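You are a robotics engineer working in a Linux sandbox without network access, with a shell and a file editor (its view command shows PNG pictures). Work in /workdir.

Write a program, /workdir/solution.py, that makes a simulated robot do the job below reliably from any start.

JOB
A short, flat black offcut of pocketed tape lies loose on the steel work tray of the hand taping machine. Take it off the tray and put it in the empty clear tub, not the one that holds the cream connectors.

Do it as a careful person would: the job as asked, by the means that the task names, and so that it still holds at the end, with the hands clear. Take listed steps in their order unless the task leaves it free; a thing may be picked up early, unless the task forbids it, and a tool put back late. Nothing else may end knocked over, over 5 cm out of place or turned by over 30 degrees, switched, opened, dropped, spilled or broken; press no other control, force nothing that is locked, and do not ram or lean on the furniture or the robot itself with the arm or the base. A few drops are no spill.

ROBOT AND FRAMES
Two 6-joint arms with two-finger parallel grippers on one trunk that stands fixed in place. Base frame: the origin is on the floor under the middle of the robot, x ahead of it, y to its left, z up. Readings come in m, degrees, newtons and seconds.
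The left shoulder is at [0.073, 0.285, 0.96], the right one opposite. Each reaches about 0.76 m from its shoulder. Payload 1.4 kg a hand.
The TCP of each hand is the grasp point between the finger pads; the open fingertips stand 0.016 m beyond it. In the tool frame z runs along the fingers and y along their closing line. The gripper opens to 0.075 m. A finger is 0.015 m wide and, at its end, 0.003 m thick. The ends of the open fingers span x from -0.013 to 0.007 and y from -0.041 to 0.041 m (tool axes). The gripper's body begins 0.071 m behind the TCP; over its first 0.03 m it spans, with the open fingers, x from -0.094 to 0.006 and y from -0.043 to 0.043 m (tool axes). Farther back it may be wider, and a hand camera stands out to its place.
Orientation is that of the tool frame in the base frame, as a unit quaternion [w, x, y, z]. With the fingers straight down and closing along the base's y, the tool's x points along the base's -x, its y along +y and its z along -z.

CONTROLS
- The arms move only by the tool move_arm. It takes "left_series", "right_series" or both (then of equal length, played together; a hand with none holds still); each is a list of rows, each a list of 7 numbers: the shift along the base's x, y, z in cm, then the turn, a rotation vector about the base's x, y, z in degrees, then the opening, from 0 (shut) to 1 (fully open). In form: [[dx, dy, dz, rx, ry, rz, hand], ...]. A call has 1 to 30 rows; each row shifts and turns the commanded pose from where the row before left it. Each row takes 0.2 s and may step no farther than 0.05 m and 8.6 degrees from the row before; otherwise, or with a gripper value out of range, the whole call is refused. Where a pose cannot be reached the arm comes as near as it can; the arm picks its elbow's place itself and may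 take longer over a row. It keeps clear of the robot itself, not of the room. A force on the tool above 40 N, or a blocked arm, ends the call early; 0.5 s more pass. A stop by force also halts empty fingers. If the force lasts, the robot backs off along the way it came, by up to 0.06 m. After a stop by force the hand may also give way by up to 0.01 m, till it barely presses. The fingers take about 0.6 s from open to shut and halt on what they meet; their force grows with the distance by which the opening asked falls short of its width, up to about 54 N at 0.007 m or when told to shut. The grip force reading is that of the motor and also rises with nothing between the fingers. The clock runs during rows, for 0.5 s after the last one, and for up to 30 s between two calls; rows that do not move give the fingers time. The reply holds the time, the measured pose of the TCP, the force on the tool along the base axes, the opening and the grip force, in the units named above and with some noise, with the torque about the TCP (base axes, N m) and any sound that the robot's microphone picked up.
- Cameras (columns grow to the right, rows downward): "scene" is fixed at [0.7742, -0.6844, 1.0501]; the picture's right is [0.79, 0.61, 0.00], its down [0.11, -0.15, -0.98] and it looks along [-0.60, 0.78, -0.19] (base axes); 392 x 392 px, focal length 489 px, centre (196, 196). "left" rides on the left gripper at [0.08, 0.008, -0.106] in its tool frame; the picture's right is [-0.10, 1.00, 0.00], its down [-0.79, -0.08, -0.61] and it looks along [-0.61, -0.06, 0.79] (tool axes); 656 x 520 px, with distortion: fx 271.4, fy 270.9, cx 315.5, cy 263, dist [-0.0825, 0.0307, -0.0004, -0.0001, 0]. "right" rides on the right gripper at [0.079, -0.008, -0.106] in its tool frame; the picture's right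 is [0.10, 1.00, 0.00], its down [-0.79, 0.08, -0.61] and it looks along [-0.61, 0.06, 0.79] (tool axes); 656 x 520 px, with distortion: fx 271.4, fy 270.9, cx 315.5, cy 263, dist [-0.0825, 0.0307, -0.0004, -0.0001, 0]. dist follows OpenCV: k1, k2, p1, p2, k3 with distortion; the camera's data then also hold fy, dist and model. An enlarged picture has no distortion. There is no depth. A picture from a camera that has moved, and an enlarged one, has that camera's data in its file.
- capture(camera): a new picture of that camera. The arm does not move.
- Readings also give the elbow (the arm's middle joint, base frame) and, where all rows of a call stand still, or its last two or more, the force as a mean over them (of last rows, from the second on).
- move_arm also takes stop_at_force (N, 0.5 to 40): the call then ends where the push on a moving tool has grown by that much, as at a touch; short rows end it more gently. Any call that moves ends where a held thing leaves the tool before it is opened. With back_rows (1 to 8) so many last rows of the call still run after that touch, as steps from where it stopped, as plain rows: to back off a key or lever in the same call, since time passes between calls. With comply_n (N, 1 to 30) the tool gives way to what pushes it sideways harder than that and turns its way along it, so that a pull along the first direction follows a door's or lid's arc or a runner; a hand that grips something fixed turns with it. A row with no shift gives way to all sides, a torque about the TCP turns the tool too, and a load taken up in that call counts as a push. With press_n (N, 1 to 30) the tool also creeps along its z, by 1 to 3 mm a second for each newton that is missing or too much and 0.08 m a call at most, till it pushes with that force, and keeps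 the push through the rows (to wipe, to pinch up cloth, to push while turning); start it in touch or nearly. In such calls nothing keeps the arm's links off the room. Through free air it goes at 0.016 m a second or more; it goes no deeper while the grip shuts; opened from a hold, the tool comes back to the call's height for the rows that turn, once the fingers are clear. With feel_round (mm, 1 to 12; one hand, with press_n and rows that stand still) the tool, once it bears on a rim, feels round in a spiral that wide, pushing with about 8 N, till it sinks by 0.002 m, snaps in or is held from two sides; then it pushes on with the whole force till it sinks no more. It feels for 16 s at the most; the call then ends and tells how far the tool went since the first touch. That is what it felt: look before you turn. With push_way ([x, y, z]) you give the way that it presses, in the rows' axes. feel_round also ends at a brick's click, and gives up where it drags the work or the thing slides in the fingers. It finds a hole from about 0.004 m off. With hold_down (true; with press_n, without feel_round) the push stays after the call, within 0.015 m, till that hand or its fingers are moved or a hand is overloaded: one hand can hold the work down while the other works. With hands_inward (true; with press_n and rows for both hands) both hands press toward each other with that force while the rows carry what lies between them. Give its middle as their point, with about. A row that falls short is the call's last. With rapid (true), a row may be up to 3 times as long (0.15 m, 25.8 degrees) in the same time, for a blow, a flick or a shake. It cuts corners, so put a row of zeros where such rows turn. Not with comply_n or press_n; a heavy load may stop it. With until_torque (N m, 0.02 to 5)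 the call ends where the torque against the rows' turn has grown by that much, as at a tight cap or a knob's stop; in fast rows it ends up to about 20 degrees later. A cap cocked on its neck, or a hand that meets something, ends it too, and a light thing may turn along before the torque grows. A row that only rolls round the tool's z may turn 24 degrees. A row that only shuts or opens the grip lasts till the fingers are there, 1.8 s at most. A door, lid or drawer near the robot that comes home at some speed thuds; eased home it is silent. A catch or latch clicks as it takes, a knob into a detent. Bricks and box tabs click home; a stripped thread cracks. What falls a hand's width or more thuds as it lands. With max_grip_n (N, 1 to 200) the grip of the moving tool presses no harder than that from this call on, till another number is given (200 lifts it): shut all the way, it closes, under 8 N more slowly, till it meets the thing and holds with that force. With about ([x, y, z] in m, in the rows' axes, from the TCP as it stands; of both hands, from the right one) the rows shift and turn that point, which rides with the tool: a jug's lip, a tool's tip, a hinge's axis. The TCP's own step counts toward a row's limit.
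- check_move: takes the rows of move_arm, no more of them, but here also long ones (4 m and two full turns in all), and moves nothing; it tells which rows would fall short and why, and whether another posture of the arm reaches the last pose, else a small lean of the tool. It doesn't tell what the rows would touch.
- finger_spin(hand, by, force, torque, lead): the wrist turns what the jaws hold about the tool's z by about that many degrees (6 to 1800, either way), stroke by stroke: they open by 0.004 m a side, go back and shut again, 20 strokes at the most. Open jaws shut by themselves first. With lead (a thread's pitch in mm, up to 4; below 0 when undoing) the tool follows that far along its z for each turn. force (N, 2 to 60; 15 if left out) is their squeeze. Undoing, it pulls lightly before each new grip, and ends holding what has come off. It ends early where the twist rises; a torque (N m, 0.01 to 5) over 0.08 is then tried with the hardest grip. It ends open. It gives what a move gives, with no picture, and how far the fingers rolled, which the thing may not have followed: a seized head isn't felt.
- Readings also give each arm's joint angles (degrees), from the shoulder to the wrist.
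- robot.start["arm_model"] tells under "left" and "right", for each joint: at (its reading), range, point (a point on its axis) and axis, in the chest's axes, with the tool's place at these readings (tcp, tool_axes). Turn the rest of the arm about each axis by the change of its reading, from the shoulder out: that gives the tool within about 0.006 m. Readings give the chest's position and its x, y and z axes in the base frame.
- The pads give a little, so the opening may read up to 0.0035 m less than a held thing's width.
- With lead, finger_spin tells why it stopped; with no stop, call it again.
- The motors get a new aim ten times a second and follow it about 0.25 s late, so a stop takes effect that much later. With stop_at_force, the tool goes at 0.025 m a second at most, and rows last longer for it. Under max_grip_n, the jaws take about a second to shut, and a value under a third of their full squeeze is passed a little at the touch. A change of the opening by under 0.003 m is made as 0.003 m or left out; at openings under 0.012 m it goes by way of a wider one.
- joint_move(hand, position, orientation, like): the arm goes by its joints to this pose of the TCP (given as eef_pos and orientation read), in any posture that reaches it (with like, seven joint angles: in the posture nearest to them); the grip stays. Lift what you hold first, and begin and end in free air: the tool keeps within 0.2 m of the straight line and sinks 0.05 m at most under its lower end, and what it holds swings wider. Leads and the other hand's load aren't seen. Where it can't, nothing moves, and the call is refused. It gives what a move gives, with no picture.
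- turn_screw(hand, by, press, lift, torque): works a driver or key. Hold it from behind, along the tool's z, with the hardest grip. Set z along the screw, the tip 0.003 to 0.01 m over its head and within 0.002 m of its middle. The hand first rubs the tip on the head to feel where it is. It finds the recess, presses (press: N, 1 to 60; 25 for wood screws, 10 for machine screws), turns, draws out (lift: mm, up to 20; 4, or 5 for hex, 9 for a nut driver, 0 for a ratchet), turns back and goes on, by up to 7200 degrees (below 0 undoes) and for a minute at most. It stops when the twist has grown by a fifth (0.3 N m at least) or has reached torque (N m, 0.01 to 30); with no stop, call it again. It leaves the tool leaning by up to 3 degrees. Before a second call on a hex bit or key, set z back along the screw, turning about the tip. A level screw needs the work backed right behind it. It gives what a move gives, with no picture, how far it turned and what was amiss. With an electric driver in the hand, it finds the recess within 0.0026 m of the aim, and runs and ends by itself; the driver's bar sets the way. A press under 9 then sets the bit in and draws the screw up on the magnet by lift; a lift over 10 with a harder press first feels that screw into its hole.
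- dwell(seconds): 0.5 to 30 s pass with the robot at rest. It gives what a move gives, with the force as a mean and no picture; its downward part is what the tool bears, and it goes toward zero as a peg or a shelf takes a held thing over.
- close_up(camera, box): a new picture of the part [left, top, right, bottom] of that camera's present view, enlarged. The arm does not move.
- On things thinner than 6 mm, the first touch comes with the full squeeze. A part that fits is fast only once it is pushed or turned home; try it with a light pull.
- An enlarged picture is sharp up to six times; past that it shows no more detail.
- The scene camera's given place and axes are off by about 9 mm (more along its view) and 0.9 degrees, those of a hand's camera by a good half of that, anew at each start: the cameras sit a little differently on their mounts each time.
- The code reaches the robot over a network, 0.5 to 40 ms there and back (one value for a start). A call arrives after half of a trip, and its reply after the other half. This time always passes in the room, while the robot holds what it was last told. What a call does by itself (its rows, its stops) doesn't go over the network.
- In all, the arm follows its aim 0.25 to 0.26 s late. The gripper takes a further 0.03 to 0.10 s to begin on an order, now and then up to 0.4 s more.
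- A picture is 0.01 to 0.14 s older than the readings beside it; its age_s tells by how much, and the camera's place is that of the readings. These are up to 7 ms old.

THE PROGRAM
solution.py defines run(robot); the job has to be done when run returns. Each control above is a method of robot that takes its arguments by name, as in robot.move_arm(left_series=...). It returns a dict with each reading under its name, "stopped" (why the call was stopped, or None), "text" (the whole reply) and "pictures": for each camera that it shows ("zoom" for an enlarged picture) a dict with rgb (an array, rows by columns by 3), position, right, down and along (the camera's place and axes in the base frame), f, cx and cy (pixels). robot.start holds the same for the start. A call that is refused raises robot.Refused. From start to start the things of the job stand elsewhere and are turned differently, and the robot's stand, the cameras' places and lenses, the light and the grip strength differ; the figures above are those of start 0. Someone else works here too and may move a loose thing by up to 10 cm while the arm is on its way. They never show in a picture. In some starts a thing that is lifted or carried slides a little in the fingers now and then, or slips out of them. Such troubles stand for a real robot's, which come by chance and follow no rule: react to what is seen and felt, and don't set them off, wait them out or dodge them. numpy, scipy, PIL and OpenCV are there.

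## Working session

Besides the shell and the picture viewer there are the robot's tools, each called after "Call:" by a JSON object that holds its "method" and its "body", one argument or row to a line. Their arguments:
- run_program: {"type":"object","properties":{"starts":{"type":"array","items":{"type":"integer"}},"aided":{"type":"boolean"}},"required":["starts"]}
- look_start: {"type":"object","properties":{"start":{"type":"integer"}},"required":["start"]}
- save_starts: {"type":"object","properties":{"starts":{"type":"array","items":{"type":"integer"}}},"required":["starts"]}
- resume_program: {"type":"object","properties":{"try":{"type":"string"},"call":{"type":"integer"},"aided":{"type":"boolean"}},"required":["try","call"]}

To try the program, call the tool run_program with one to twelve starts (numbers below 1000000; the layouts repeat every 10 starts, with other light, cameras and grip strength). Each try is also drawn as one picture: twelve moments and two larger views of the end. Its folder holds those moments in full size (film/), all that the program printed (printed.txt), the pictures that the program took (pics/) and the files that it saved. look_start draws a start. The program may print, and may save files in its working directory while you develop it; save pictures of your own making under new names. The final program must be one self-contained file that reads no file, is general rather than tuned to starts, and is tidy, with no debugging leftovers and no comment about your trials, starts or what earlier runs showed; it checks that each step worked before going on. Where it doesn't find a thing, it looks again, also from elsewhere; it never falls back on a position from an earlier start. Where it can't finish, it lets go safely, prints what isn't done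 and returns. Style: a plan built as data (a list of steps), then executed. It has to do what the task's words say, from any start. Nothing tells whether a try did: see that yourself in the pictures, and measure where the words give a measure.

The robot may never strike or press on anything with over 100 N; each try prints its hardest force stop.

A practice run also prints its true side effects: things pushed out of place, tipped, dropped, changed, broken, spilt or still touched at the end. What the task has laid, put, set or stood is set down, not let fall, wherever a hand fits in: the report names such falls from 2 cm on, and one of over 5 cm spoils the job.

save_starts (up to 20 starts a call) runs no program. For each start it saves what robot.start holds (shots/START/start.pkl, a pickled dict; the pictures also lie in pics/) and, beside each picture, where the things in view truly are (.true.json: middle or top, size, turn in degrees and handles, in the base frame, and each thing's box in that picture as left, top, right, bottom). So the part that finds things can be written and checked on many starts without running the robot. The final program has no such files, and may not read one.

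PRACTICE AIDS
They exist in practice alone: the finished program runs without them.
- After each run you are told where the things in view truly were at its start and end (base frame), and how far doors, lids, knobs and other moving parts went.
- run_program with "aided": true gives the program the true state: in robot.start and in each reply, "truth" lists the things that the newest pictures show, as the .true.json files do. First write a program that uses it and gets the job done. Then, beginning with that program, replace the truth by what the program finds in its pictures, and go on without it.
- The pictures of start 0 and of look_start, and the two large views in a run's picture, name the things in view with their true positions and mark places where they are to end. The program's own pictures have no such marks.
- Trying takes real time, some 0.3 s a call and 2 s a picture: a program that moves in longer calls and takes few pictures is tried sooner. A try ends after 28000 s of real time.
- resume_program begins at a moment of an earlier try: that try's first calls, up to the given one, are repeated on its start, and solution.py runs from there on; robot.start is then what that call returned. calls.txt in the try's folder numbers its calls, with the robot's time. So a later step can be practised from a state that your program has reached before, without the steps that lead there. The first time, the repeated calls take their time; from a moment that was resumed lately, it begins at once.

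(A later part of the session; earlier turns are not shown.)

Call:
{"method": "run_program", "body": {
  "starts": [20,21,22,23,24,25,27,28],
  "aided": true
}}

```text
start 20: the program ran to its end; ended at 67 s after 43 calls; force stops 0; side effects: none; picture: runs/009_start20/film.png
truly, at the start (base frame, m): tape sample middle [0.38, -0.175, 0.739], turned -73.0 degrees; near hand taper reject tub middle [0.492, -0.16, 0.766], turned 96.0 degrees; bent-pin connector middle [0.418, 0.045, 0.747], turned -83.0 degrees; bent-pin connector middle [0.418, 0.083, 0.747], turned -84.0 degrees; connector middle [0.413, 0.124, 0.747], turned -84.0 degrees; near hand taper feed button middle [0.198, -0.09, 0.718], slid to -0.0 (shut 0.0, open 0.004); connector feed tub middle [0.44, 0.105, 0.758], turned -86.0 degrees; bent-pin connector middle [0.469, 0.048, 0.747], turned -95.0 degrees; connector middle [0.411, 0.163, 0.747], turned -77.0 degrees; bent-pin connector middle [0.466, 0.087, 0.747], turned -91.0 degrees; connector middle [0.462, 0.128, 0.747], turned -86.0 degrees; connector middle [0.461, 0.166, 0.747], turned -77.0 degrees; near hand taper carrier tape reel middle [0.404, -0.65, 0.75], turned to 0.0 degrees (shut 0.0, open 360.0)
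truly, at the end (base frame, m): tape sample middle [0.482, -0.161, 0.762], turned -53.0 degrees; near hand taper reject tub middle [0.48, -0.16, 0.766], turned 97.0 degrees; bent-pin connector middle [0.418, 0.045, 0.747], turned -83.0 degrees; bent-pin connector middle [0.469, 0.048, 0.747], turned -95.0 degrees; bent-pin connector middle [0.418, 0.083, 0.747], turned -84.0 degrees; bent-pin connector middle [0.466, 0.087, 0.747], turned -91.0 degrees; connector feed tub middle [0.44, 0.105, 0.758], turned -86.0 degrees; near hand taper feed button middle [0.198, -0.09, 0.718], slid to -0.0 (shut 0.0, open 0.004); connector middle [0.413, 0.124, 0.747], turned -84.0 degrees; connector middle [0.462, 0.128, 0.747], turned -86.0 degrees; connector middle [0.411, 0.163, 0.747], turned -77.0 degrees; connector middle [0.461, 0.166, 0.747], turned -77.0 degrees
truly, parts that move: near hand taper feed button slides from 0 (shut) to 4 (open) mm: -0 at the start, -0 to -0 on the way, -0 at the end; near hand taper carrier tape reel turns from 0 (shut) to 360 (open) degrees: 0 at the start, 0 to 0 on the way, 0 at the end
 15.4]), array([  0.5,  17.3, 180. ])) (0.5s)
     lies_in (np.True_, 'low wall 1.3 z 8.0 | high wall -0.6 z 40.6..48.3 | ypr [31.1 11.8  4.4]') (0.0s)
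== release it
      mv r 3 t=60.3 cmd [0. 0. 0.] [0. 0. 0.] pos [ 478.7 -145.7  780.1] F [-1.4, 0.7, 0.4] w 34.1 0.1  
      mv r 8 t=62.4 cmd [ 0.   0.  72.7] [0. 0. 0.] pos [ 474.1 -148.6  840.7] F [1.3, 1.9, -2.8] w 34.1 0.1  
      mv r 3 t=63.5 cmd [ 4.6  2.9 12.1] [ 0.8 -1.8  0. ] pos [ 480.  -145.4  855.4] F [4.4, 2.8, -0.8] w 34.1 0.1  
== check that it lies in the tub
    pic 11 [167, 0, 596, 340]
     find_tape ('err[-3.4 12.2  4.6 -0.3 11.2  4.7] true tilt 14', '0.67 0.85') (0.2s)
     find_tub ('err[-1.9  9.3  2.2  0.1 -0.7  0. ] true tilt 0', '0.50 0.76') (0.2s)
     lies_in (np.True_, 'low wall 2.4 z 8.0 | high wall -2.3 z 40.7..48.6 | ypr [29.6 11.8  5. ]') (0.0s)
      mv r 13 t=67.1 cmd [-96.1  64.3  99.1] [12.1 26.1 52.1] pos [384.6 -83.3 952.7] F [0.0, -0.8, -2.9] w 34.1 0.1  
Done: the offcut lies in the empty tub.

start 21: the program ran to its end; ended at 179 s after 95 calls; force stops 0; side effects: none; picture: runs/009_start21/film.png
truly, at the start (base frame, m): tape sample middle [0.427, -0.08, 0.739], turned 103.0 degrees; near hand taper reject tub middle [0.573, -0.095, 0.766], turned -98.0 degrees; near hand taper feed button middle [0.248, -0.04, 0.718], slid to -0.0 (shut 0.0, open 0.004); bent-pin connector middle [0.468, 0.12, 0.747], turned -83.0 degrees; bent-pin connector middle [0.468, 0.158, 0.747], turned -84.0 degrees; connector middle [0.463, 0.199, 0.747], turned -84.0 degrees; connector feed tub middle [0.49, 0.18, 0.758], turned -86.0 degrees; connector middle [0.461, 0.238, 0.747], turned -77.0 degrees; bent-pin connector middle [0.519, 0.123, 0.747], turned -95.0 degrees; bent-pin connector middle [0.516, 0.162, 0.747], turned -91.0 degrees; connector middle [0.512, 0.203, 0.747], turned -86.0 degrees;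 connector middle [0.511, 0.241, 0.747], turned -77.0 degrees
truly, at the end (base frame, m): tape sample middle [0.57, -0.099, 0.762], turned -70.0 degrees; near hand taper reject tub middle [0.569, -0.097, 0.766], turned -100.0 degrees; bent-pin connector middle [0.468, 0.12, 0.747], turned -83.0 degrees; bent-pin connector middle [0.519, 0.123, 0.747], turned -95.0 degrees; bent-pin connector middle [0.468, 0.158, 0.747], turned -84.0 degrees; bent-pin connector middle [0.516, 0.162, 0.747], turned -91.0 degrees; connector feed tub middle [0.49, 0.18, 0.758], turned -86.0 degrees; near hand taper feed button middle [0.248, -0.04, 0.718], slid to -0.0 (shut 0.0, open 0.004); connector middle [0.463, 0.199, 0.747], turned -84.0 degrees; connector middle [0.512, 0.203, 0.747], turned -86.0 degrees; connector middle [0.461, 0.238, 0.747], turned -77.0 degrees; connector middle [0.511, 0.241, 0.747], turned -77.0 degrees
truly, parts that move: near hand taper feed button slides from 0 (shut) to 4 (open) mm: -0 at the start, -0 to -0 on the way, -0 at the end
y([  1.9,   0.8, 180. ])) (0.4s)
     lies_in (np.True_, 'low wall -0.0 z 8.6 | high wall -0.4 z 42.1..52.5 | ypr [ 26.8  12.1 -11.3]') (0.0s)
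== release it
      mv r 3 t=171.9 cmd [0. 0. 0.] [0. 0. 0.] pos [567.  -96.  784.5] F [0.1, 1.1, -0.4] w 34.1 0.1  
      mv r 7 t=173.8 cmd [ 0.   0.  69.5] [0. 0. 0.] pos [563.3 -99.3 843.1] F [-2.2, -0.4, -2.3] w 34.1 0.2  
      mv r 2 t=174.8 cmd [ 3.7  3.3 10.9] [ 0.4 -1.4 -0. ] pos [567.2 -95.9 854.2] F [-0.3, -0.7, -1.6] w 34.1 0.0  
== check that it lies in the tub
    pic 30 [128, 0, 499, 294]
     find_tape ('err[  1.6   4.    0.7  -0.7  12.5 -10.5] true tilt 15', '0.69 0.95') (0.2s)
     find_tub ('err[-0.3  3.1 -0.3  0.6 -0.3  0.1] true tilt 0', '0.48 0.80') (0.2s)
     lies_in (np.True_, 'low wall 0.2 z 4.3 | high wall -1.3 z 39.8..49.9 | ypr [ 28.7  12.8 -10.5]') (0.0s)
      mv r 15 t=178.8 cmd [-124.9   58.4  100.4] [-0.1  7.5 69.4] pos [447.2 -38.5 958.4] F [6.7, 3.3, 1.7] w 34.1 0.1  
Done: the offcut lies in the empty tub.

start 22: the program ran to its end; ended at 79 s after 43 calls; force stops 1, the hardest at 40 N; side effects: none; picture: runs/009_start22/film.png
truly, at the start (base frame, m): tape sample middle [0.445, -0.024, 0.739], turned -64.0 degrees; near hand taper reject tub middle [0.58, 0.024, 0.766], turned 101.0 degrees; near hand taper feed button middle [0.248, -0.04, 0.718], slid to -0.0 (shut 0.0, open 0.004); bent-pin connector middle [0.468, 0.189, 0.747], turned -83.0 degrees; bent-pin connector middle [0.468, 0.227, 0.747], turned -84.0 degrees; connector middle [0.463, 0.268, 0.747], turned -84.0 degrees; bent-pin connector middle [0.519, 0.192, 0.747], turned -95.0 degrees; connector feed tub middle [0.49, 0.249, 0.758], turned -86.0 degrees; bent-pin connector middle [0.516, 0.231, 0.747], turned -91.0 degrees; connector middle [0.461, 0.307, 0.747], turned -77.0 degrees; connector middle [0.512, 0.272,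 0.747], turned -86.0 degrees; connector middle [0.511, 0.31, 0.747], turned -77.0 degrees
truly, at the end (base frame, m): tape sample middle [0.574, 0.017, 0.762], turned 73.0 degrees; near hand taper reject tub middle [0.573, 0.015, 0.766], turned 103.0 degrees; near hand taper feed button middle [0.248, -0.04, 0.718], slid to -0.0 (shut 0.0, open 0.004); bent-pin connector middle [0.468, 0.189, 0.747], turned -83.0 degrees; bent-pin connector middle [0.519, 0.192, 0.747], turned -95.0 degrees; bent-pin connector middle [0.468, 0.227, 0.747], turned -84.0 degrees; bent-pin connector middle [0.516, 0.231, 0.747], turned -91.0 degrees; connector middle [0.463, 0.268, 0.747], turned -84.0 degrees; connector middle [0.461, 0.307, 0.747], turned -77.0 degrees; connector feed tub middle [0.49, 0.249, 0.758], turned -86.0 degrees; connector middle [0.512, 0.272, 0.747], turned -86.0 degrees; connector middle [0.511, 0.31, 0.747], turned -77.0 degrees
truly, parts that move: near hand taper feed button slides from 0 (shut) to 4 (open) mm: -0 at the start, -0 to -0 on the way, -0 at the end
in row 8 (right hand): the force on the tool passed its limit at 40 N (the readings are from after the stop); the commanded pose is now the measured one
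      mv r 3 t=69.9 cmd [0. 0. 0.] [0. 0. 0.] pos [578.8  23.  788.4] F [1.9, 1.3, 0.5] w 34.2 0.2  
      mv r 7 t=71.8 cmd [-19.7   0.   65.7] [0. 0. 0.] pos [561.   22.8 849.7] F [10.4, 4.0, 0.4] w 34.1 0.0  
== survey the tray
      mv r 19 t=76.2 cmd [-121.1  -52.   107.8] [-23.5  27.9 -73.5] pos [437.  -31.2 955.2] F [11.7, 5.7, 2.7] w 75.0 0.3  
    pic 13 None
    pic 14 [117, 11, 466, 287]
     find_tub ('err[ 1.7 11.   8.9 -1.8 -0.5 -0.8] true tilt 0', '0.29 1.00') (0.8s)
     find_tub ('err[ 3.  10.5  4.3 -1.3  0.1  0.2] true tilt 0', '0.53 0.83') (1.5s)
    pic 15 [239, 156, 436, 312]
     find_tape ('err[  0.8   9.9   6.7   0.3 -14.4  -1.7] true tilt 14', '0.54 0.85') (0.3s)
     lies_in (np.True_, 'low wall 1.0 z 6.2 | high wall -1.9 z 46.4..52.3 | ypr [-28.9 -14.5  -0.1]') (0.0s)
Done: the offcut lies in the empty tub.

start 23: the program ran to its end; ended at 436 s after 267 calls; force stops 0; side effects: none; picture: runs/009_start23/film.png
truly, at the start (base frame, m): tape sample middle [0.432, -0.013, 0.739], turned 59.0 degrees; near hand taper reject tub middle [0.575, -0.046, 0.766], turned -93.0 degrees; near hand taper feed button middle [0.248, -0.04, 0.718], slid to -0.0 (shut 0.0, open 0.004); bent-pin connector middle [0.468, 0.119, 0.747], turned -83.0 degrees; bent-pin connector middle [0.468, 0.157, 0.747], turned -84.0 degrees; connector middle [0.463, 0.198, 0.747], turned -84.0 degrees; connector feed tub middle [0.49, 0.179, 0.758], turned -86.0 degrees; connector middle [0.461, 0.237, 0.747], turned -77.0 degrees; bent-pin connector middle [0.519, 0.122, 0.747], turned -95.0 degrees; bent-pin connector middle [0.516, 0.161, 0.747], turned -91.0 degrees; connector middle [0.512, 0.202, 0.747], turned -86.0 degrees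; connector middle [0.511, 0.24, 0.747], turned -77.0 degrees
truly, at the end (base frame, m): tape sample middle [0.423, -0.029, 0.739], turned 56.0 degrees; near hand taper reject tub middle [0.575, -0.046, 0.766], turned -93.0 degrees; bent-pin connector middle [0.468, 0.119, 0.747], turned -83.0 degrees; bent-pin connector middle [0.519, 0.122, 0.747], turned -95.0 degrees; bent-pin connector middle [0.468, 0.157, 0.747], turned -84.0 degrees; bent-pin connector middle [0.516, 0.161, 0.747], turned -91.0 degrees; connector feed tub middle [0.49, 0.179, 0.758], turned -86.0 degrees; near hand taper feed button middle [0.248, -0.04, 0.718], slid to -0.0 (shut 0.0, open 0.004); connector middle [0.463, 0.198, 0.747], turned -84.0 degrees; connector middle [0.512, 0.202, 0.747], turned -86.0 degrees; connector middle [0.461, 0.237, 0.747], turned -77.0 degrees; connector middle [0.511, 0.24, 0.747], turned -77.0 degrees
truly, parts that move: near hand taper feed button slides from 0 (shut) to 4 (open) mm: -0 at the start, -0 to -0 on the way, -0 at the end
np.False_, 'low wall -13.8 z 88.8 | high wall 0.9 z 161.4..169.8 | ypr [152.9  27.    8.5]', 'hold', array([-18.1,   0.5,  15.9]), array([  -0.2,   13.7, -180. ])) (0.7s)
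Setback in 'bring it over the empty tub': the tub is no longer where it was
      mv r 13 t=428.0 cmd [-158.8   20.6  -71.9] [-16.7  18.4  -1.1] pos [433.7 -12.5 806. ] F [-0.2, -0.2, -0.6] w 23.1 16.4  
      mv r 8 t=430.1 cmd [ -1.4   2.5 -51.1] [-0.2 -1.  -0.5] pos [437.7  -6.1 768.6] F [0.9, -0.1, 1.4] w 23.1 16.3  
      mv r 3 t=431.3 cmd [ -5.4  -3.9 -13.7] [-0.9  1.1  0.1] pos [433.1  -8.8 757.5] F [0.0, -1.1, 2.7] w 23.1 16.3  
      mv r 3 t=432.6 cmd [0. 0. 0.] [0. 0. 0.] pos [432.6  -9.5 755.6] F [0.2, -0.4, 2.3] w 34.0 0.0  
      mv r 10 t=435.2 cmd [ 0.   0.  98.9] [0. 0. 0.] pos [427.  -13.4 837.6] F [2.9, 0.5, -2.0] w 34.0 0.1  
      mv r 3 t=436.3 cmd [ 5.6  3.9 16.9] [ 1.1 -1.4 -0.2] pos [432.3  -9.2 855.4] F [2.7, 2.5, -1.1] w 34.0 0.2  
Not done: the offcut is not seen to lie in the empty tub.

start 24: the program ran to its end; ended at 59 s after 36 calls; force stops 0; side effects: none; picture: runs/009_start24/film.png
truly, at the start (base frame, m): tape sample middle [0.45, -0.093, 0.739], turned -90.0 degrees; near hand taper reject tub middle [0.567, -0.099, 0.766], turned 104.0 degrees; near hand taper feed button middle [0.248, -0.09, 0.718], slid to -0.0 (shut 0.0, open 0.004); bent-pin connector middle [0.468, 0.057, 0.747], turned -83.0 degrees; bent-pin connector middle [0.468, 0.095, 0.747], turned -84.0 degrees; connector middle [0.463, 0.136, 0.747], turned -84.0 degrees; connector middle [0.461, 0.175, 0.747], turned -77.0 degrees; connector feed tub middle [0.49, 0.117, 0.758], turned -86.0 degrees; bent-pin connector middle [0.516, 0.099, 0.747], turned -91.0 degrees; bent-pin connector middle [0.519, 0.06, 0.747], turned -95.0 degrees; connector middle [0.512, 0.14, 0.747], turned -86.0 degrees; connector middle [0.511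, 0.178, 0.747], turned -77.0 degrees
truly, at the end (base frame, m): tape sample middle [0.567, -0.098, 0.763], turned 74.0 degrees; near hand taper reject tub middle [0.566, -0.099, 0.766], turned 104.0 degrees; bent-pin connector middle [0.468, 0.057, 0.747], turned -83.0 degrees; bent-pin connector middle [0.519, 0.06, 0.747], turned -95.0 degrees; bent-pin connector middle [0.468, 0.095, 0.747], turned -84.0 degrees; bent-pin connector middle [0.516, 0.099, 0.747], turned -91.0 degrees; connector feed tub middle [0.49, 0.117, 0.758], turned -86.0 degrees; near hand taper feed button middle [0.248, -0.09, 0.718], slid to -0.0 (shut 0.0, open 0.004); connector middle [0.463, 0.136, 0.747], turned -84.0 degrees; connector middle [0.512, 0.14, 0.747], turned -86.0 degrees; connector middle [0.461, 0.175, 0.747], turned -77.0 degrees; connector middle [0.511, 0.178, 0.747], turned -77.0 degrees
truly, parts that move: near hand taper feed button slides from 0 (shut) to 4 (open) mm: -0 at the start, -0 to -0 on the way, -0 at the end
6.3 | ypr [149.5  14.3  19.1]') (0.0s)
== release it
      mv r 3 t=50.2 cmd [0. 0. 0.] [0. 0. 0.] pos [565.2 -92.5 782.9] F [-1.3, -1.7, 0.7] w 34.2 0.0  
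      mv r 7 t=52.1 cmd [-9.8  0.  65.4] [0. 0. 0.] pos [550.5 -95.3 830.9] F [0.1, -0.2, -2.2] w 34.2 0.1  
      mv r 3 t=53.3 cmd [ 4.9  2.8 17.4] [ 0.8 -1.7 -0.2] pos [557.4 -91.6 856.5] F [2.8, 0.9, 0.5] w 34.2 0.1  
      mv r 2 t=54.2 cmd [-2.  -0.9 -8.2] [-0.4  0.8  0.1] pos [557.  -92.1 853.8] F [4.2, 1.4, 1.1] w 34.2 0.1  
== check that it lies in the tub
    pic 10 [129, 0, 522, 311]
     find_tape ('err[ 4.2 -3.6 -3.1  0.7 13.  19.3] true tilt 15', '0.67 0.97') (0.3s)
     find_tub ('err[ 2.8 -3.7 -3.1  0.7  0.1 -0.1] true tilt 0', '0.49 0.73') (0.2s)
     lies_in (np.True_, 'low wall -0.3 z 2.5 | high wall -0.7 z 38.4..51.6 | ypr [150.   13.   19.2]') (0.0s)
      mv r 17 t=58.7 cmd [-112.6   -4.4   95.3] [ 20.2  12.8 -68.2] pos [445.5 -93.9 942. ] F [4.6, 2.9, 1.2] w 34.2 0.1  
Done: the offcut lies in the empty tub.

start 25: the program ran to its end; ended at 191 s after 134 calls; force stops 0; side effects: none; picture: runs/009_start25/film.png
truly, at the start (base frame, m): tape sample middle [0.464, -0.087, 0.739], turned -105.0 degrees; near hand taper reject tub middle [0.579, -0.079, 0.766], turned -101.0 degrees; near hand taper feed button middle [0.248, -0.04, 0.718], slid to -0.0 (shut 0.0, open 0.004); bent-pin connector middle [0.468, 0.114, 0.747], turned -83.0 degrees; bent-pin connector middle [0.468, 0.152, 0.747], turned -84.0 degrees; connector middle [0.463, 0.193, 0.747], turned -84.0 degrees; connector feed tub middle [0.49, 0.174, 0.758], turned -86.0 degrees; bent-pin connector middle [0.519, 0.117, 0.747], turned -95.0 degrees; connector middle [0.461, 0.232, 0.747], turned -77.0 degrees; bent-pin connector middle [0.516, 0.156, 0.747], turned -91.0 degrees; connector middle [0.512, 0.197, 0.747], turned -86.0 degrees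; connector middle [0.511, 0.235, 0.747], turned -77.0 degrees
truly, at the end (base frame, m): tape sample middle [0.57, -0.037, 0.762], turned -134.0 degrees; near hand taper reject tub middle [0.568, -0.038, 0.766], turned -104.0 degrees; bent-pin connector middle [0.468, 0.114, 0.747], turned -83.0 degrees; bent-pin connector middle [0.519, 0.117, 0.747], turned -95.0 degrees; bent-pin connector middle [0.468, 0.152, 0.747], turned -84.0 degrees; bent-pin connector middle [0.516, 0.156, 0.747], turned -91.0 degrees; connector feed tub middle [0.49, 0.174, 0.758], turned -86.0 degrees; near hand taper feed button middle [0.248, -0.04, 0.718], slid to -0.0 (shut 0.0, open 0.004); connector middle [0.463, 0.193, 0.747], turned -84.0 degrees; connector middle [0.512, 0.197, 0.747], turned -86.0 degrees; connector middle [0.461, 0.232, 0.747], turned -77.0 degrees; connector middle [0.511, 0.235, 0.747], turned -77.0 degrees
truly, parts that move: near hand taper feed button slides from 0 (shut) to 4 (open) mm: -0 at the start, -0 to -0 on the way, -0 at the end
7]), array([ -0.3,  14.8, 180. ])) (0.4s)
     lies_in (np.True_, 'low wall -2.4 z 5.2 | high wall -1.5 z 49.7..58.6 | ypr [152.9  16.1  -7.9]') (0.0s)
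== release it
      mv r 3 t=184.3 cmd [0. 0. 0.] [0. 0. 0.] pos [568.8 -40.  780.2] F [-0.3, -0.2, 0.7] w 33.7 0.0  
      mv r 7 t=186.2 cmd [ 0.   0.  71.9] [0. 0. 0.] pos [558.6 -43.8 828.3] F [1.0, 0.6, -2.1] w 33.7 0.1  
      mv r 4 t=187.6 cmd [10.2  3.8 23.8] [ 1.3 -2.8  0. ] pos [568.5 -40.7 853.8] F [3.8, 1.5, -1.6] w 33.7 0.1  
== check that it lies in the tub
    pic 41 [23, 0, 507, 383]
     find_tape ('err[ 1.5  7.1  8.3  1.1 13.8 -8.4] true tilt 14', '0.67 0.88') (0.2s)
     find_tub ('err[1.3 7.9 7.7 0.5 0.1 0.1] true tilt 0', '0.58 0.74') (0.2s)
     lies_in (np.True_, 'low wall -0.3 z 2.7 | high wall -1.8 z 41.4..50.6 | ypr [150.6  14.   -8.4]') (0.0s)
      mv r 14 t=191.4 cmd [-132.2   10.5  100.5] [-14.7  25.1 -46.4] pos [443.4 -27.9 960.4] F [-1.0, -1.7, -2.3] w 33.7 0.0  
Done: the offcut lies in the empty tub.

start 27: the program ran to its end; ended at 52 s after 33 calls; force stops 0; side effects: none; picture: runs/009_start27/film.png
truly, at the start (base frame, m): tape sample middle [0.381, -0.021, 0.739], turned -62.0 degrees; near hand taper reject tub middle [0.525, -0.048, 0.766], turned -93.0 degrees; near hand taper feed button middle [0.198, -0.09, 0.718], slid to -0.0 (shut 0.0, open 0.004); bent-pin connector middle [0.418, 0.117, 0.747], turned -83.0 degrees; bent-pin connector middle [0.418, 0.155, 0.747], turned -84.0 degrees; connector middle [0.413, 0.196, 0.747], turned -84.0 degrees; connector feed tub middle [0.44, 0.177, 0.758], turned -86.0 degrees; connector middle [0.411, 0.235, 0.747], turned -77.0 degrees; bent-pin connector middle [0.469, 0.12, 0.747], turned -95.0 degrees; bent-pin connector middle [0.466, 0.159, 0.747], turned -91.0 degrees; connector middle [0.462, 0.2, 0.747], turned -86.0 degrees; connector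 middle [0.461, 0.238, 0.747], turned -77.0 degrees
truly, at the end (base frame, m): tape sample middle [0.526, -0.05, 0.762], turned -61.0 degrees; near hand taper reject tub middle [0.528, -0.052, 0.766], turned -91.0 degrees; bent-pin connector middle [0.418, 0.117, 0.747], turned -83.0 degrees; bent-pin connector middle [0.469, 0.12, 0.747], turned -95.0 degrees; near hand taper feed button middle [0.198, -0.09, 0.718], slid to -0.0 (shut 0.0, open 0.004); connector middle [0.411, 0.235, 0.747], turned -77.0 degrees; bent-pin connector middle [0.418, 0.155, 0.747], turned -84.0 degrees; connector middle [0.413, 0.196, 0.747], turned -84.0 degrees; bent-pin connector middle [0.466, 0.159, 0.747], turned -91.0 degrees; connector feed tub middle [0.44, 0.177, 0.758], turned -86.0 degrees; connector middle [0.461, 0.238, 0.747], turned -77.0 degrees; connector middle [0.462, 0.2, 0.747], turned -86.0 degrees; near hand taper sealing head middle [0.28, 0.58, 0.774], slid to -0.0 (shut 0.0, open 0.011); near hand taper heat dial middle [0.469, 0.57, 0.825], turned to 140.0 degrees (shut 0.0, open 210.0)
truly, parts that move: near hand taper feed button slides from 0 (shut) to 4 (open) mm: -0 at the start, -0 to -0 on the way, -0 at the end; near hand taper heat dial turns from 0 (shut) to 210 (open) degrees: 140 at the start, 140 to 140 on the way, 140 at the end; near hand taper sealing head slides from 0 (shut) to 11 (open) mm: -0 at the start, -0 to -0 on the way, -0 at the end
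1.1 z -2.6 | high wall -0.7 z 38.3..48.7 | ypr [-151.9   14.8   11.7]', 'hold', array([-8.2, -0.2, 14.8]), array([  0.9,   8.2, 180. ])) (0.3s)
     lies_in (np.True_, 'low wall -1.1 z -2.6 | high wall -0.7 z 38.3..48.7 | ypr [-151.9   14.8   11.7]') (0.0s)
== release it
      mv r 3 t=43.9 cmd [0. 0. 0.] [0. 0. 0.] pos [520.4 -42.7 781.7] F [5.9, 2.1, -0.8] w 34.2 0.0  
      mv r 7 t=45.8 cmd [ 0.   0.  67.7] [0. 0. 0.] pos [519.3 -43.6 845.7] F [1.1, -0.8, -1.8] w 34.2 0.0  
== check that it lies in the tub
    pic 10 [176, 0, 615, 348]
     find_tape ('err[  3.3   5.7  -0.1  -0.3 -12.7 -10. ] true tilt 13', '0.66 0.88') (0.2s)
     find_tub ('err[ 6.2  6.5  5.2  0.1  0.3 -0.1] true tilt 0', '0.47 0.70') (0.2s)
     lies_in (np.True_, 'low wall 0.0 z -2.3 | high wall 2.4 z 33.7..43.6 | ypr [ 29.7 -13.  -10.1]') (0.0s)
      mv r 27 t=52.2 cmd [-126.3  -47.   105.1] [ -23.1   20.  -115.3] pos [395.9 -87.3 958.1] F [4.8, 1.7, 1.9] w 34.2 0.1  
Done: the offcut lies in the empty tub.

start 28: the program ran to its end; ended at 124 s after 84 calls; force stops 0; side effects: none; picture: runs/009_start28/film.png
truly, at the start (base frame, m): tape sample middle [0.462, -0.065, 0.739], turned -77.0 degrees; near hand taper reject tub middle [0.575, 0.023, 0.766], turned -93.0 degrees; near hand taper feed button middle [0.248, -0.04, 0.718], slid to -0.0 (shut 0.0, open 0.004); bent-pin connector middle [0.468, 0.188, 0.747], turned -83.0 degrees; bent-pin connector middle [0.468, 0.226, 0.747], turned -84.0 degrees; connector middle [0.463, 0.267, 0.747], turned -84.0 degrees; connector feed tub middle [0.49, 0.248, 0.758], turned -86.0 degrees; bent-pin connector middle [0.519, 0.191, 0.747], turned -95.0 degrees; connector middle [0.461, 0.306, 0.747], turned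 -77.0 degrees; bent-pin connector middle [0.516, 0.23, 0.747], turned -91.0 degrees; connector middle [0.512, 0.271, 0.747], turned -86.0 degrees; connector middle [0.511, 0.309, 0.747], turned -77.0 degrees
truly, at the end (base frame, m): tape sample middle [0.567, 0.015, 0.762], turned 52.0 degrees; near hand taper reject tub middle [0.565, 0.014, 0.766], turned -98.0 degrees; bent-pin connector middle [0.468, 0.188, 0.747], turned -83.0 degrees; near hand taper feed button middle [0.248, -0.04, 0.718], slid to -0.0 (shut 0.0, open 0.004); bent-pin connector middle [0.519, 0.191, 0.747], turned -95.0 degrees; bent-pin connector middle [0.468, 0.226, 0.747], turned -84.0 degrees; bent-pin connector middle [0.516, 0.23, 0.747], turned -91.0 degrees; connector feed tub middle [0.49, 0.248, 0.758], turned -86.0 degrees; connector middle [0.463, 0.267, 0.747], turned -84.0 degrees; connector middle [0.461, 0.306, 0.747], turned -77.0 degrees; connector middle [0.512, 0.271, 0.747], turned -86.0 degrees; connector middle [0.511, 0.309, 0.747], turned -77.0 degrees
truly, parts that move: near hand taper feed button slides from 0 (shut) to 4 (open) mm: -0 at the start, -0 to -0 on the way, -0 at the end
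 array([ -0.2,  17.4, 180. ])) (0.4s)
     lies_in (np.True_, 'low wall 4.5 z 10.7 | high wall -3.9 z 42.6..50.1 | ypr [148.6  11.5   4.1]') (0.0s)
== release it
      mv r 3 t=118.0 cmd [0. 0. 0.] [0. 0. 0.] pos [573.6  21.1 775.7] F [-1.3, -0.3, 0.5] w 34.5 0.0  
      mv r 8 t=120.1 cmd [-22.4   0.   74.5] [0. 0. 0.] pos [550.3  19.7 840.8] F [6.8, 2.8, -0.1] w 34.5 0.0  
      mv r 2 t=121.0 cmd [0.9 1.4 9.4] [ 0.5 -0.6 -0.5] pos [550.   20.3 850.4] F [-0.4, -1.5, -1.8] w 34.5 0.0  
== check that it lies in the tub
    pic 23 [71, 0, 442, 293]
     find_tape ('err[ 5.4 -1.3 -0.2  1.3 13.2  4.5] true tilt 14', '0.66 0.84') (0.2s)
     find_tub ('err[ 6.9  0.1 -0.7  0.6  0.4  0.2] true tilt 0', '0.53 0.79') (0.2s)
     lies_in (np.True_, 'low wall 1.0 z 3.8 | high wall -3.2 z 41.5..49.2 | ypr [150.7  13.6   4.5]') (0.0s)
      mv r 13 t=124.5 cmd [-108.   -58.6  101.6] [ -2.8  23.5 -49.7] pos [443.4 -33.3 956. ] F [3.8, 1.5, 0.9] w 34.5 0.2  
Done: the offcut lies in the empty tub.
```

```bash
cd /workdir && ls && ls runs | tail -20 && wc -l src/*.py && cat src/a_base.py
```

```text
build.sh
dev
m_left.png
m_right.png
m_scene.png
pics
runs
shots
solution.py
src
start0
t.png
t2.png
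tab.py
003_start6
004_start7
005_start7
006_start7
007_start0
007_start2
007_start3
007_start5
007_start8
007_start9
008_start6
008_start9
009_start20
009_start21
009_start22
009_start23
009_start24
009_start25
009_start27
009_start28
  169 src/a_base.py
  361 src/b_vision.py
  149 src/c_arm.py
   92 src/d_plan.py
  352 src/e_steps.py
 1123 total
"""Take the tape offcut off the steel tray and put it in the empty clear tub.

The offcut is as long as the tub and the tub narrows downward, so the offcut
goes in sloping: one end is set on the floor in a corner, and the other end is
laid against the opposite corner, below the rim.

Poses are 4 x 4 matrices in the base frame. Lengths are in metres.
"""
import copy
import itertools
from collections import namedtuple

import cv2
import numpy as np
from scipy import ndimage
from scipy.optimize import least_squares
from scipy.spatial.transform import Rotation

DEG = np.pi / 180

# The offcut: x along it, z out of the face that shows the pockets.
TAPE_HALF = np.array([0.080, 0.012, 0.003])
POCKET_HALF = (0.0041, 0.0055)
POCKET_XS = (np.arange(10) - 4.5) * 0.016

# The tubs: origin in the middle of the foot, x along the long side.
TubShape = namedtuple("TubShape", "rim floor height")
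EMPTY_TUB = TubShape(np.array([0.0795, 0.0545]), np.array([0.0726, 0.0476]), 0.060)
CONNECTOR_TUB = TubShape(np.array([0.0995, 0.067]), np.array([0.094, 0.0615]), 0.045)
TUB_FLOOR = 0.004
TUB_ROUNDING = 0.008
TUB_CORNERS = np.array([(1, 1), (-1, 1), (-1, -1), (1, -1)])

# The offcut's way into the tub: its slant to the long side and its slope, in
# degrees, and its low end's gap to the corner and height over the floor.
Stage = namedtuple("Stage", "slant slope gap height")
ABOVE = Stage(27, 26, 0.008, 0.075)
INSIDE = Stage(27, 26, 0.008, 0.008)
SEATED = Stage(29, 23, 0.000, 0.001)
FLATTENED = Stage(29, 15, -0.001, 0.000)
LOWERING = [ABOVE, INSIDE, SEATED, FLATTENED]

# The machine, as (lower corner, upper corner), from the top of its green button.
BUTTON_HEIGHT = 0.722
BUTTON_RADIUS = 0.013
TRAY = np.array([[0.140, -0.157, -0.006], [0.400, 0.440, 0.014]])
TRAY_HALF = np.ptp(TRAY, axis=0)[:2] / 2
MACHINE_PARTS = np.array([
    [[0.400, -0.160, 0.0], [0.404, 0.370, 0.135]],      # back wall of the tray
    [[0.240, -0.160, 0.0], [0.404, -0.156, 0.135]],     # side wall of the tray
    [[0.040, -0.160, 0.0], [0.120, 0.800, 0.040]],      # tape track
    [[0.120, 0.150, 0.0], [0.142, 0.195, 0.045]],       # sensor beside the track
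    [[0.150, -0.800, -0.2], [0.280, -0.225, 0.200]],    # carrier reel
])

# Places to look from: the tool's position from the button, and its yaw in degrees.
LOOKOUTS = [((0.19, 0.00, 0.23), 0), ((0.19, 0.15, 0.23), 0), ((0.24, -0.03, 0.21), -70),
            ((0.22, 0.12, 0.21), 60), ((0.12, -0.05, 0.25), 0), ((0.24, 0.10, 0.21), -60)]
PARKING = (0.22, 0.25, 1.0)
MOST_SETBACKS = 10

GRIP_FORCE = 20
HOVER = 0.06
TIP = np.array([0.0005, 0.0, 0.016])
FULL_OPENING = 0.075
PICK_OPENING = 0.044
RELEASE_OPENING = 0.034
TOOL_DOWN = np.diag([1.0, -1.0, -1.0])


class Setback(Exception):
    """A step did not work."""


# ---------------------------------------------------------------- geometry

def turn(vector):
    return cv2.Rodrigues(np.asarray(vector, float))[0]


def turn_vector(rotation):
    return Rotation.from_matrix(rotation).as_rotvec()


def yaw_pitch_roll(yaw, pitch=0.0, roll=0.0):
    return turn([0, 0, yaw]) @ turn([0, pitch, 0]) @ turn([roll, 0, 0])


def frame(rotation=np.eye(3), position=(0, 0, 0)):
    pose = np.eye(4)
    pose[:3, :3], pose[:3, 3] = rotation, position
    return pose


def inverse(pose):
    return frame(pose[:3, :3].T, -pose[:3, :3].T @ pose[:3, 3])


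def carry(pose, points):
    return np.asarray(points, float) @ pose[:3, :3].T + pose[:3, 3]


def shifted(pose, shift):
    return frame(pose[:3, :3], pose[:3, 3] + shift)


def turned(pose, rotation):
    """The pose turned about its own origin; the rotation is in base axes."""
    return frame(rotation @ pose[:3, :3], pose[:3, 3])


def between(start, end, share):
    twist = turn_vector(end[:3, :3] @ start[:3, :3].T)
    return shifted(turned(start, turn(share * twist)), share * (end - start)[:3, 3])


def apart(a, b):
    """Distance and angle between two poses."""
    return np.linalg.norm((a - b)[:3, 3]), np.linalg.norm(turn_vector(a[:3, :3] @ b[:3, :3].T))


def unit(vectors):
    return vectors / np.linalg.norm(vectors, axis=-1, keepdims=True)


def box_points(low, high, step):
    axes = [np.linspace(a, b, int(np.ceil(abs(b - a) / step)) + 1) for a, b in zip(low, high)]
    return np.array(list(itertools.product(*axes)))


def box_distance(points, middle, half):
    """Signed distance from a box, in two or three dimensions."""
    over = np.abs(points - middle) - half
    return np.linalg.norm(np.maximum(over, 0), axis=-1) + np.minimum(over.max(-1), 0)


def like(pose, other):
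    """The pose of a thing with two equal ends, with its x pointing as the other's does."""
    return pose if pose[:3, 0] @ other[:3, 0] >= 0 else pose @ frame(turn([0, 0, np.pi]))


TAPE_CORNERS = box_points(-TAPE_HALF, TAPE_HALF, 1.0)
TAPE_POINTS = box_points(-TAPE_HALF, TAPE_HALF, 0.008)


def gripper_parts(opening):
    """Convex pieces that make up the gripper, as their corners in the tool frame."""
    sections = [(0.016, -0.005, 0.003), (-0.009, -0.030, 0.008), (-0.034, -0.058, 0.018),
                (-0.045, -0.094, 0.024), (-0.061, -0.094, 0.024)]    # z, heel's x, thickness
    parts = []
    for side in (-1, 1):
        rings = [[(x, side * (opening / 2 + y), z) for x in (heel, 0.007) for y in (0, thick)]
                 for z, heel, thick in sections]
        parts += [np.array(a + b) for a, b in zip(rings, rings[1:])]
    parts.append(box_points((-0.094, -0.043, -0.055), (0.007, 0.043, -0.101), 1.0))
    parts.append(box_points((-0.095, -0.030, -0.101), (-0.014, 0.030, -0.170), 1.0))
    return parts


def gripper_points(opening, camera):
    """Points on the gripper's skin, in the tool frame; camera is its camera's place."""
    points = [box_points(camera - (0.018, 0.015, 0.025), camera + (0.022, 0.015, 0.012), 0.012)]
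    for part in gripper_parts(opening):
        for i, j in itertools.combinations(range(8), 2):
            if i ^ j in (1, 2, 4):
                count = int(np.linalg.norm(part[i] - part[j]) / 0.004) + 2
                points.append(np.linspace(part[i], part[j], count))
    return np.vstack(points)
```

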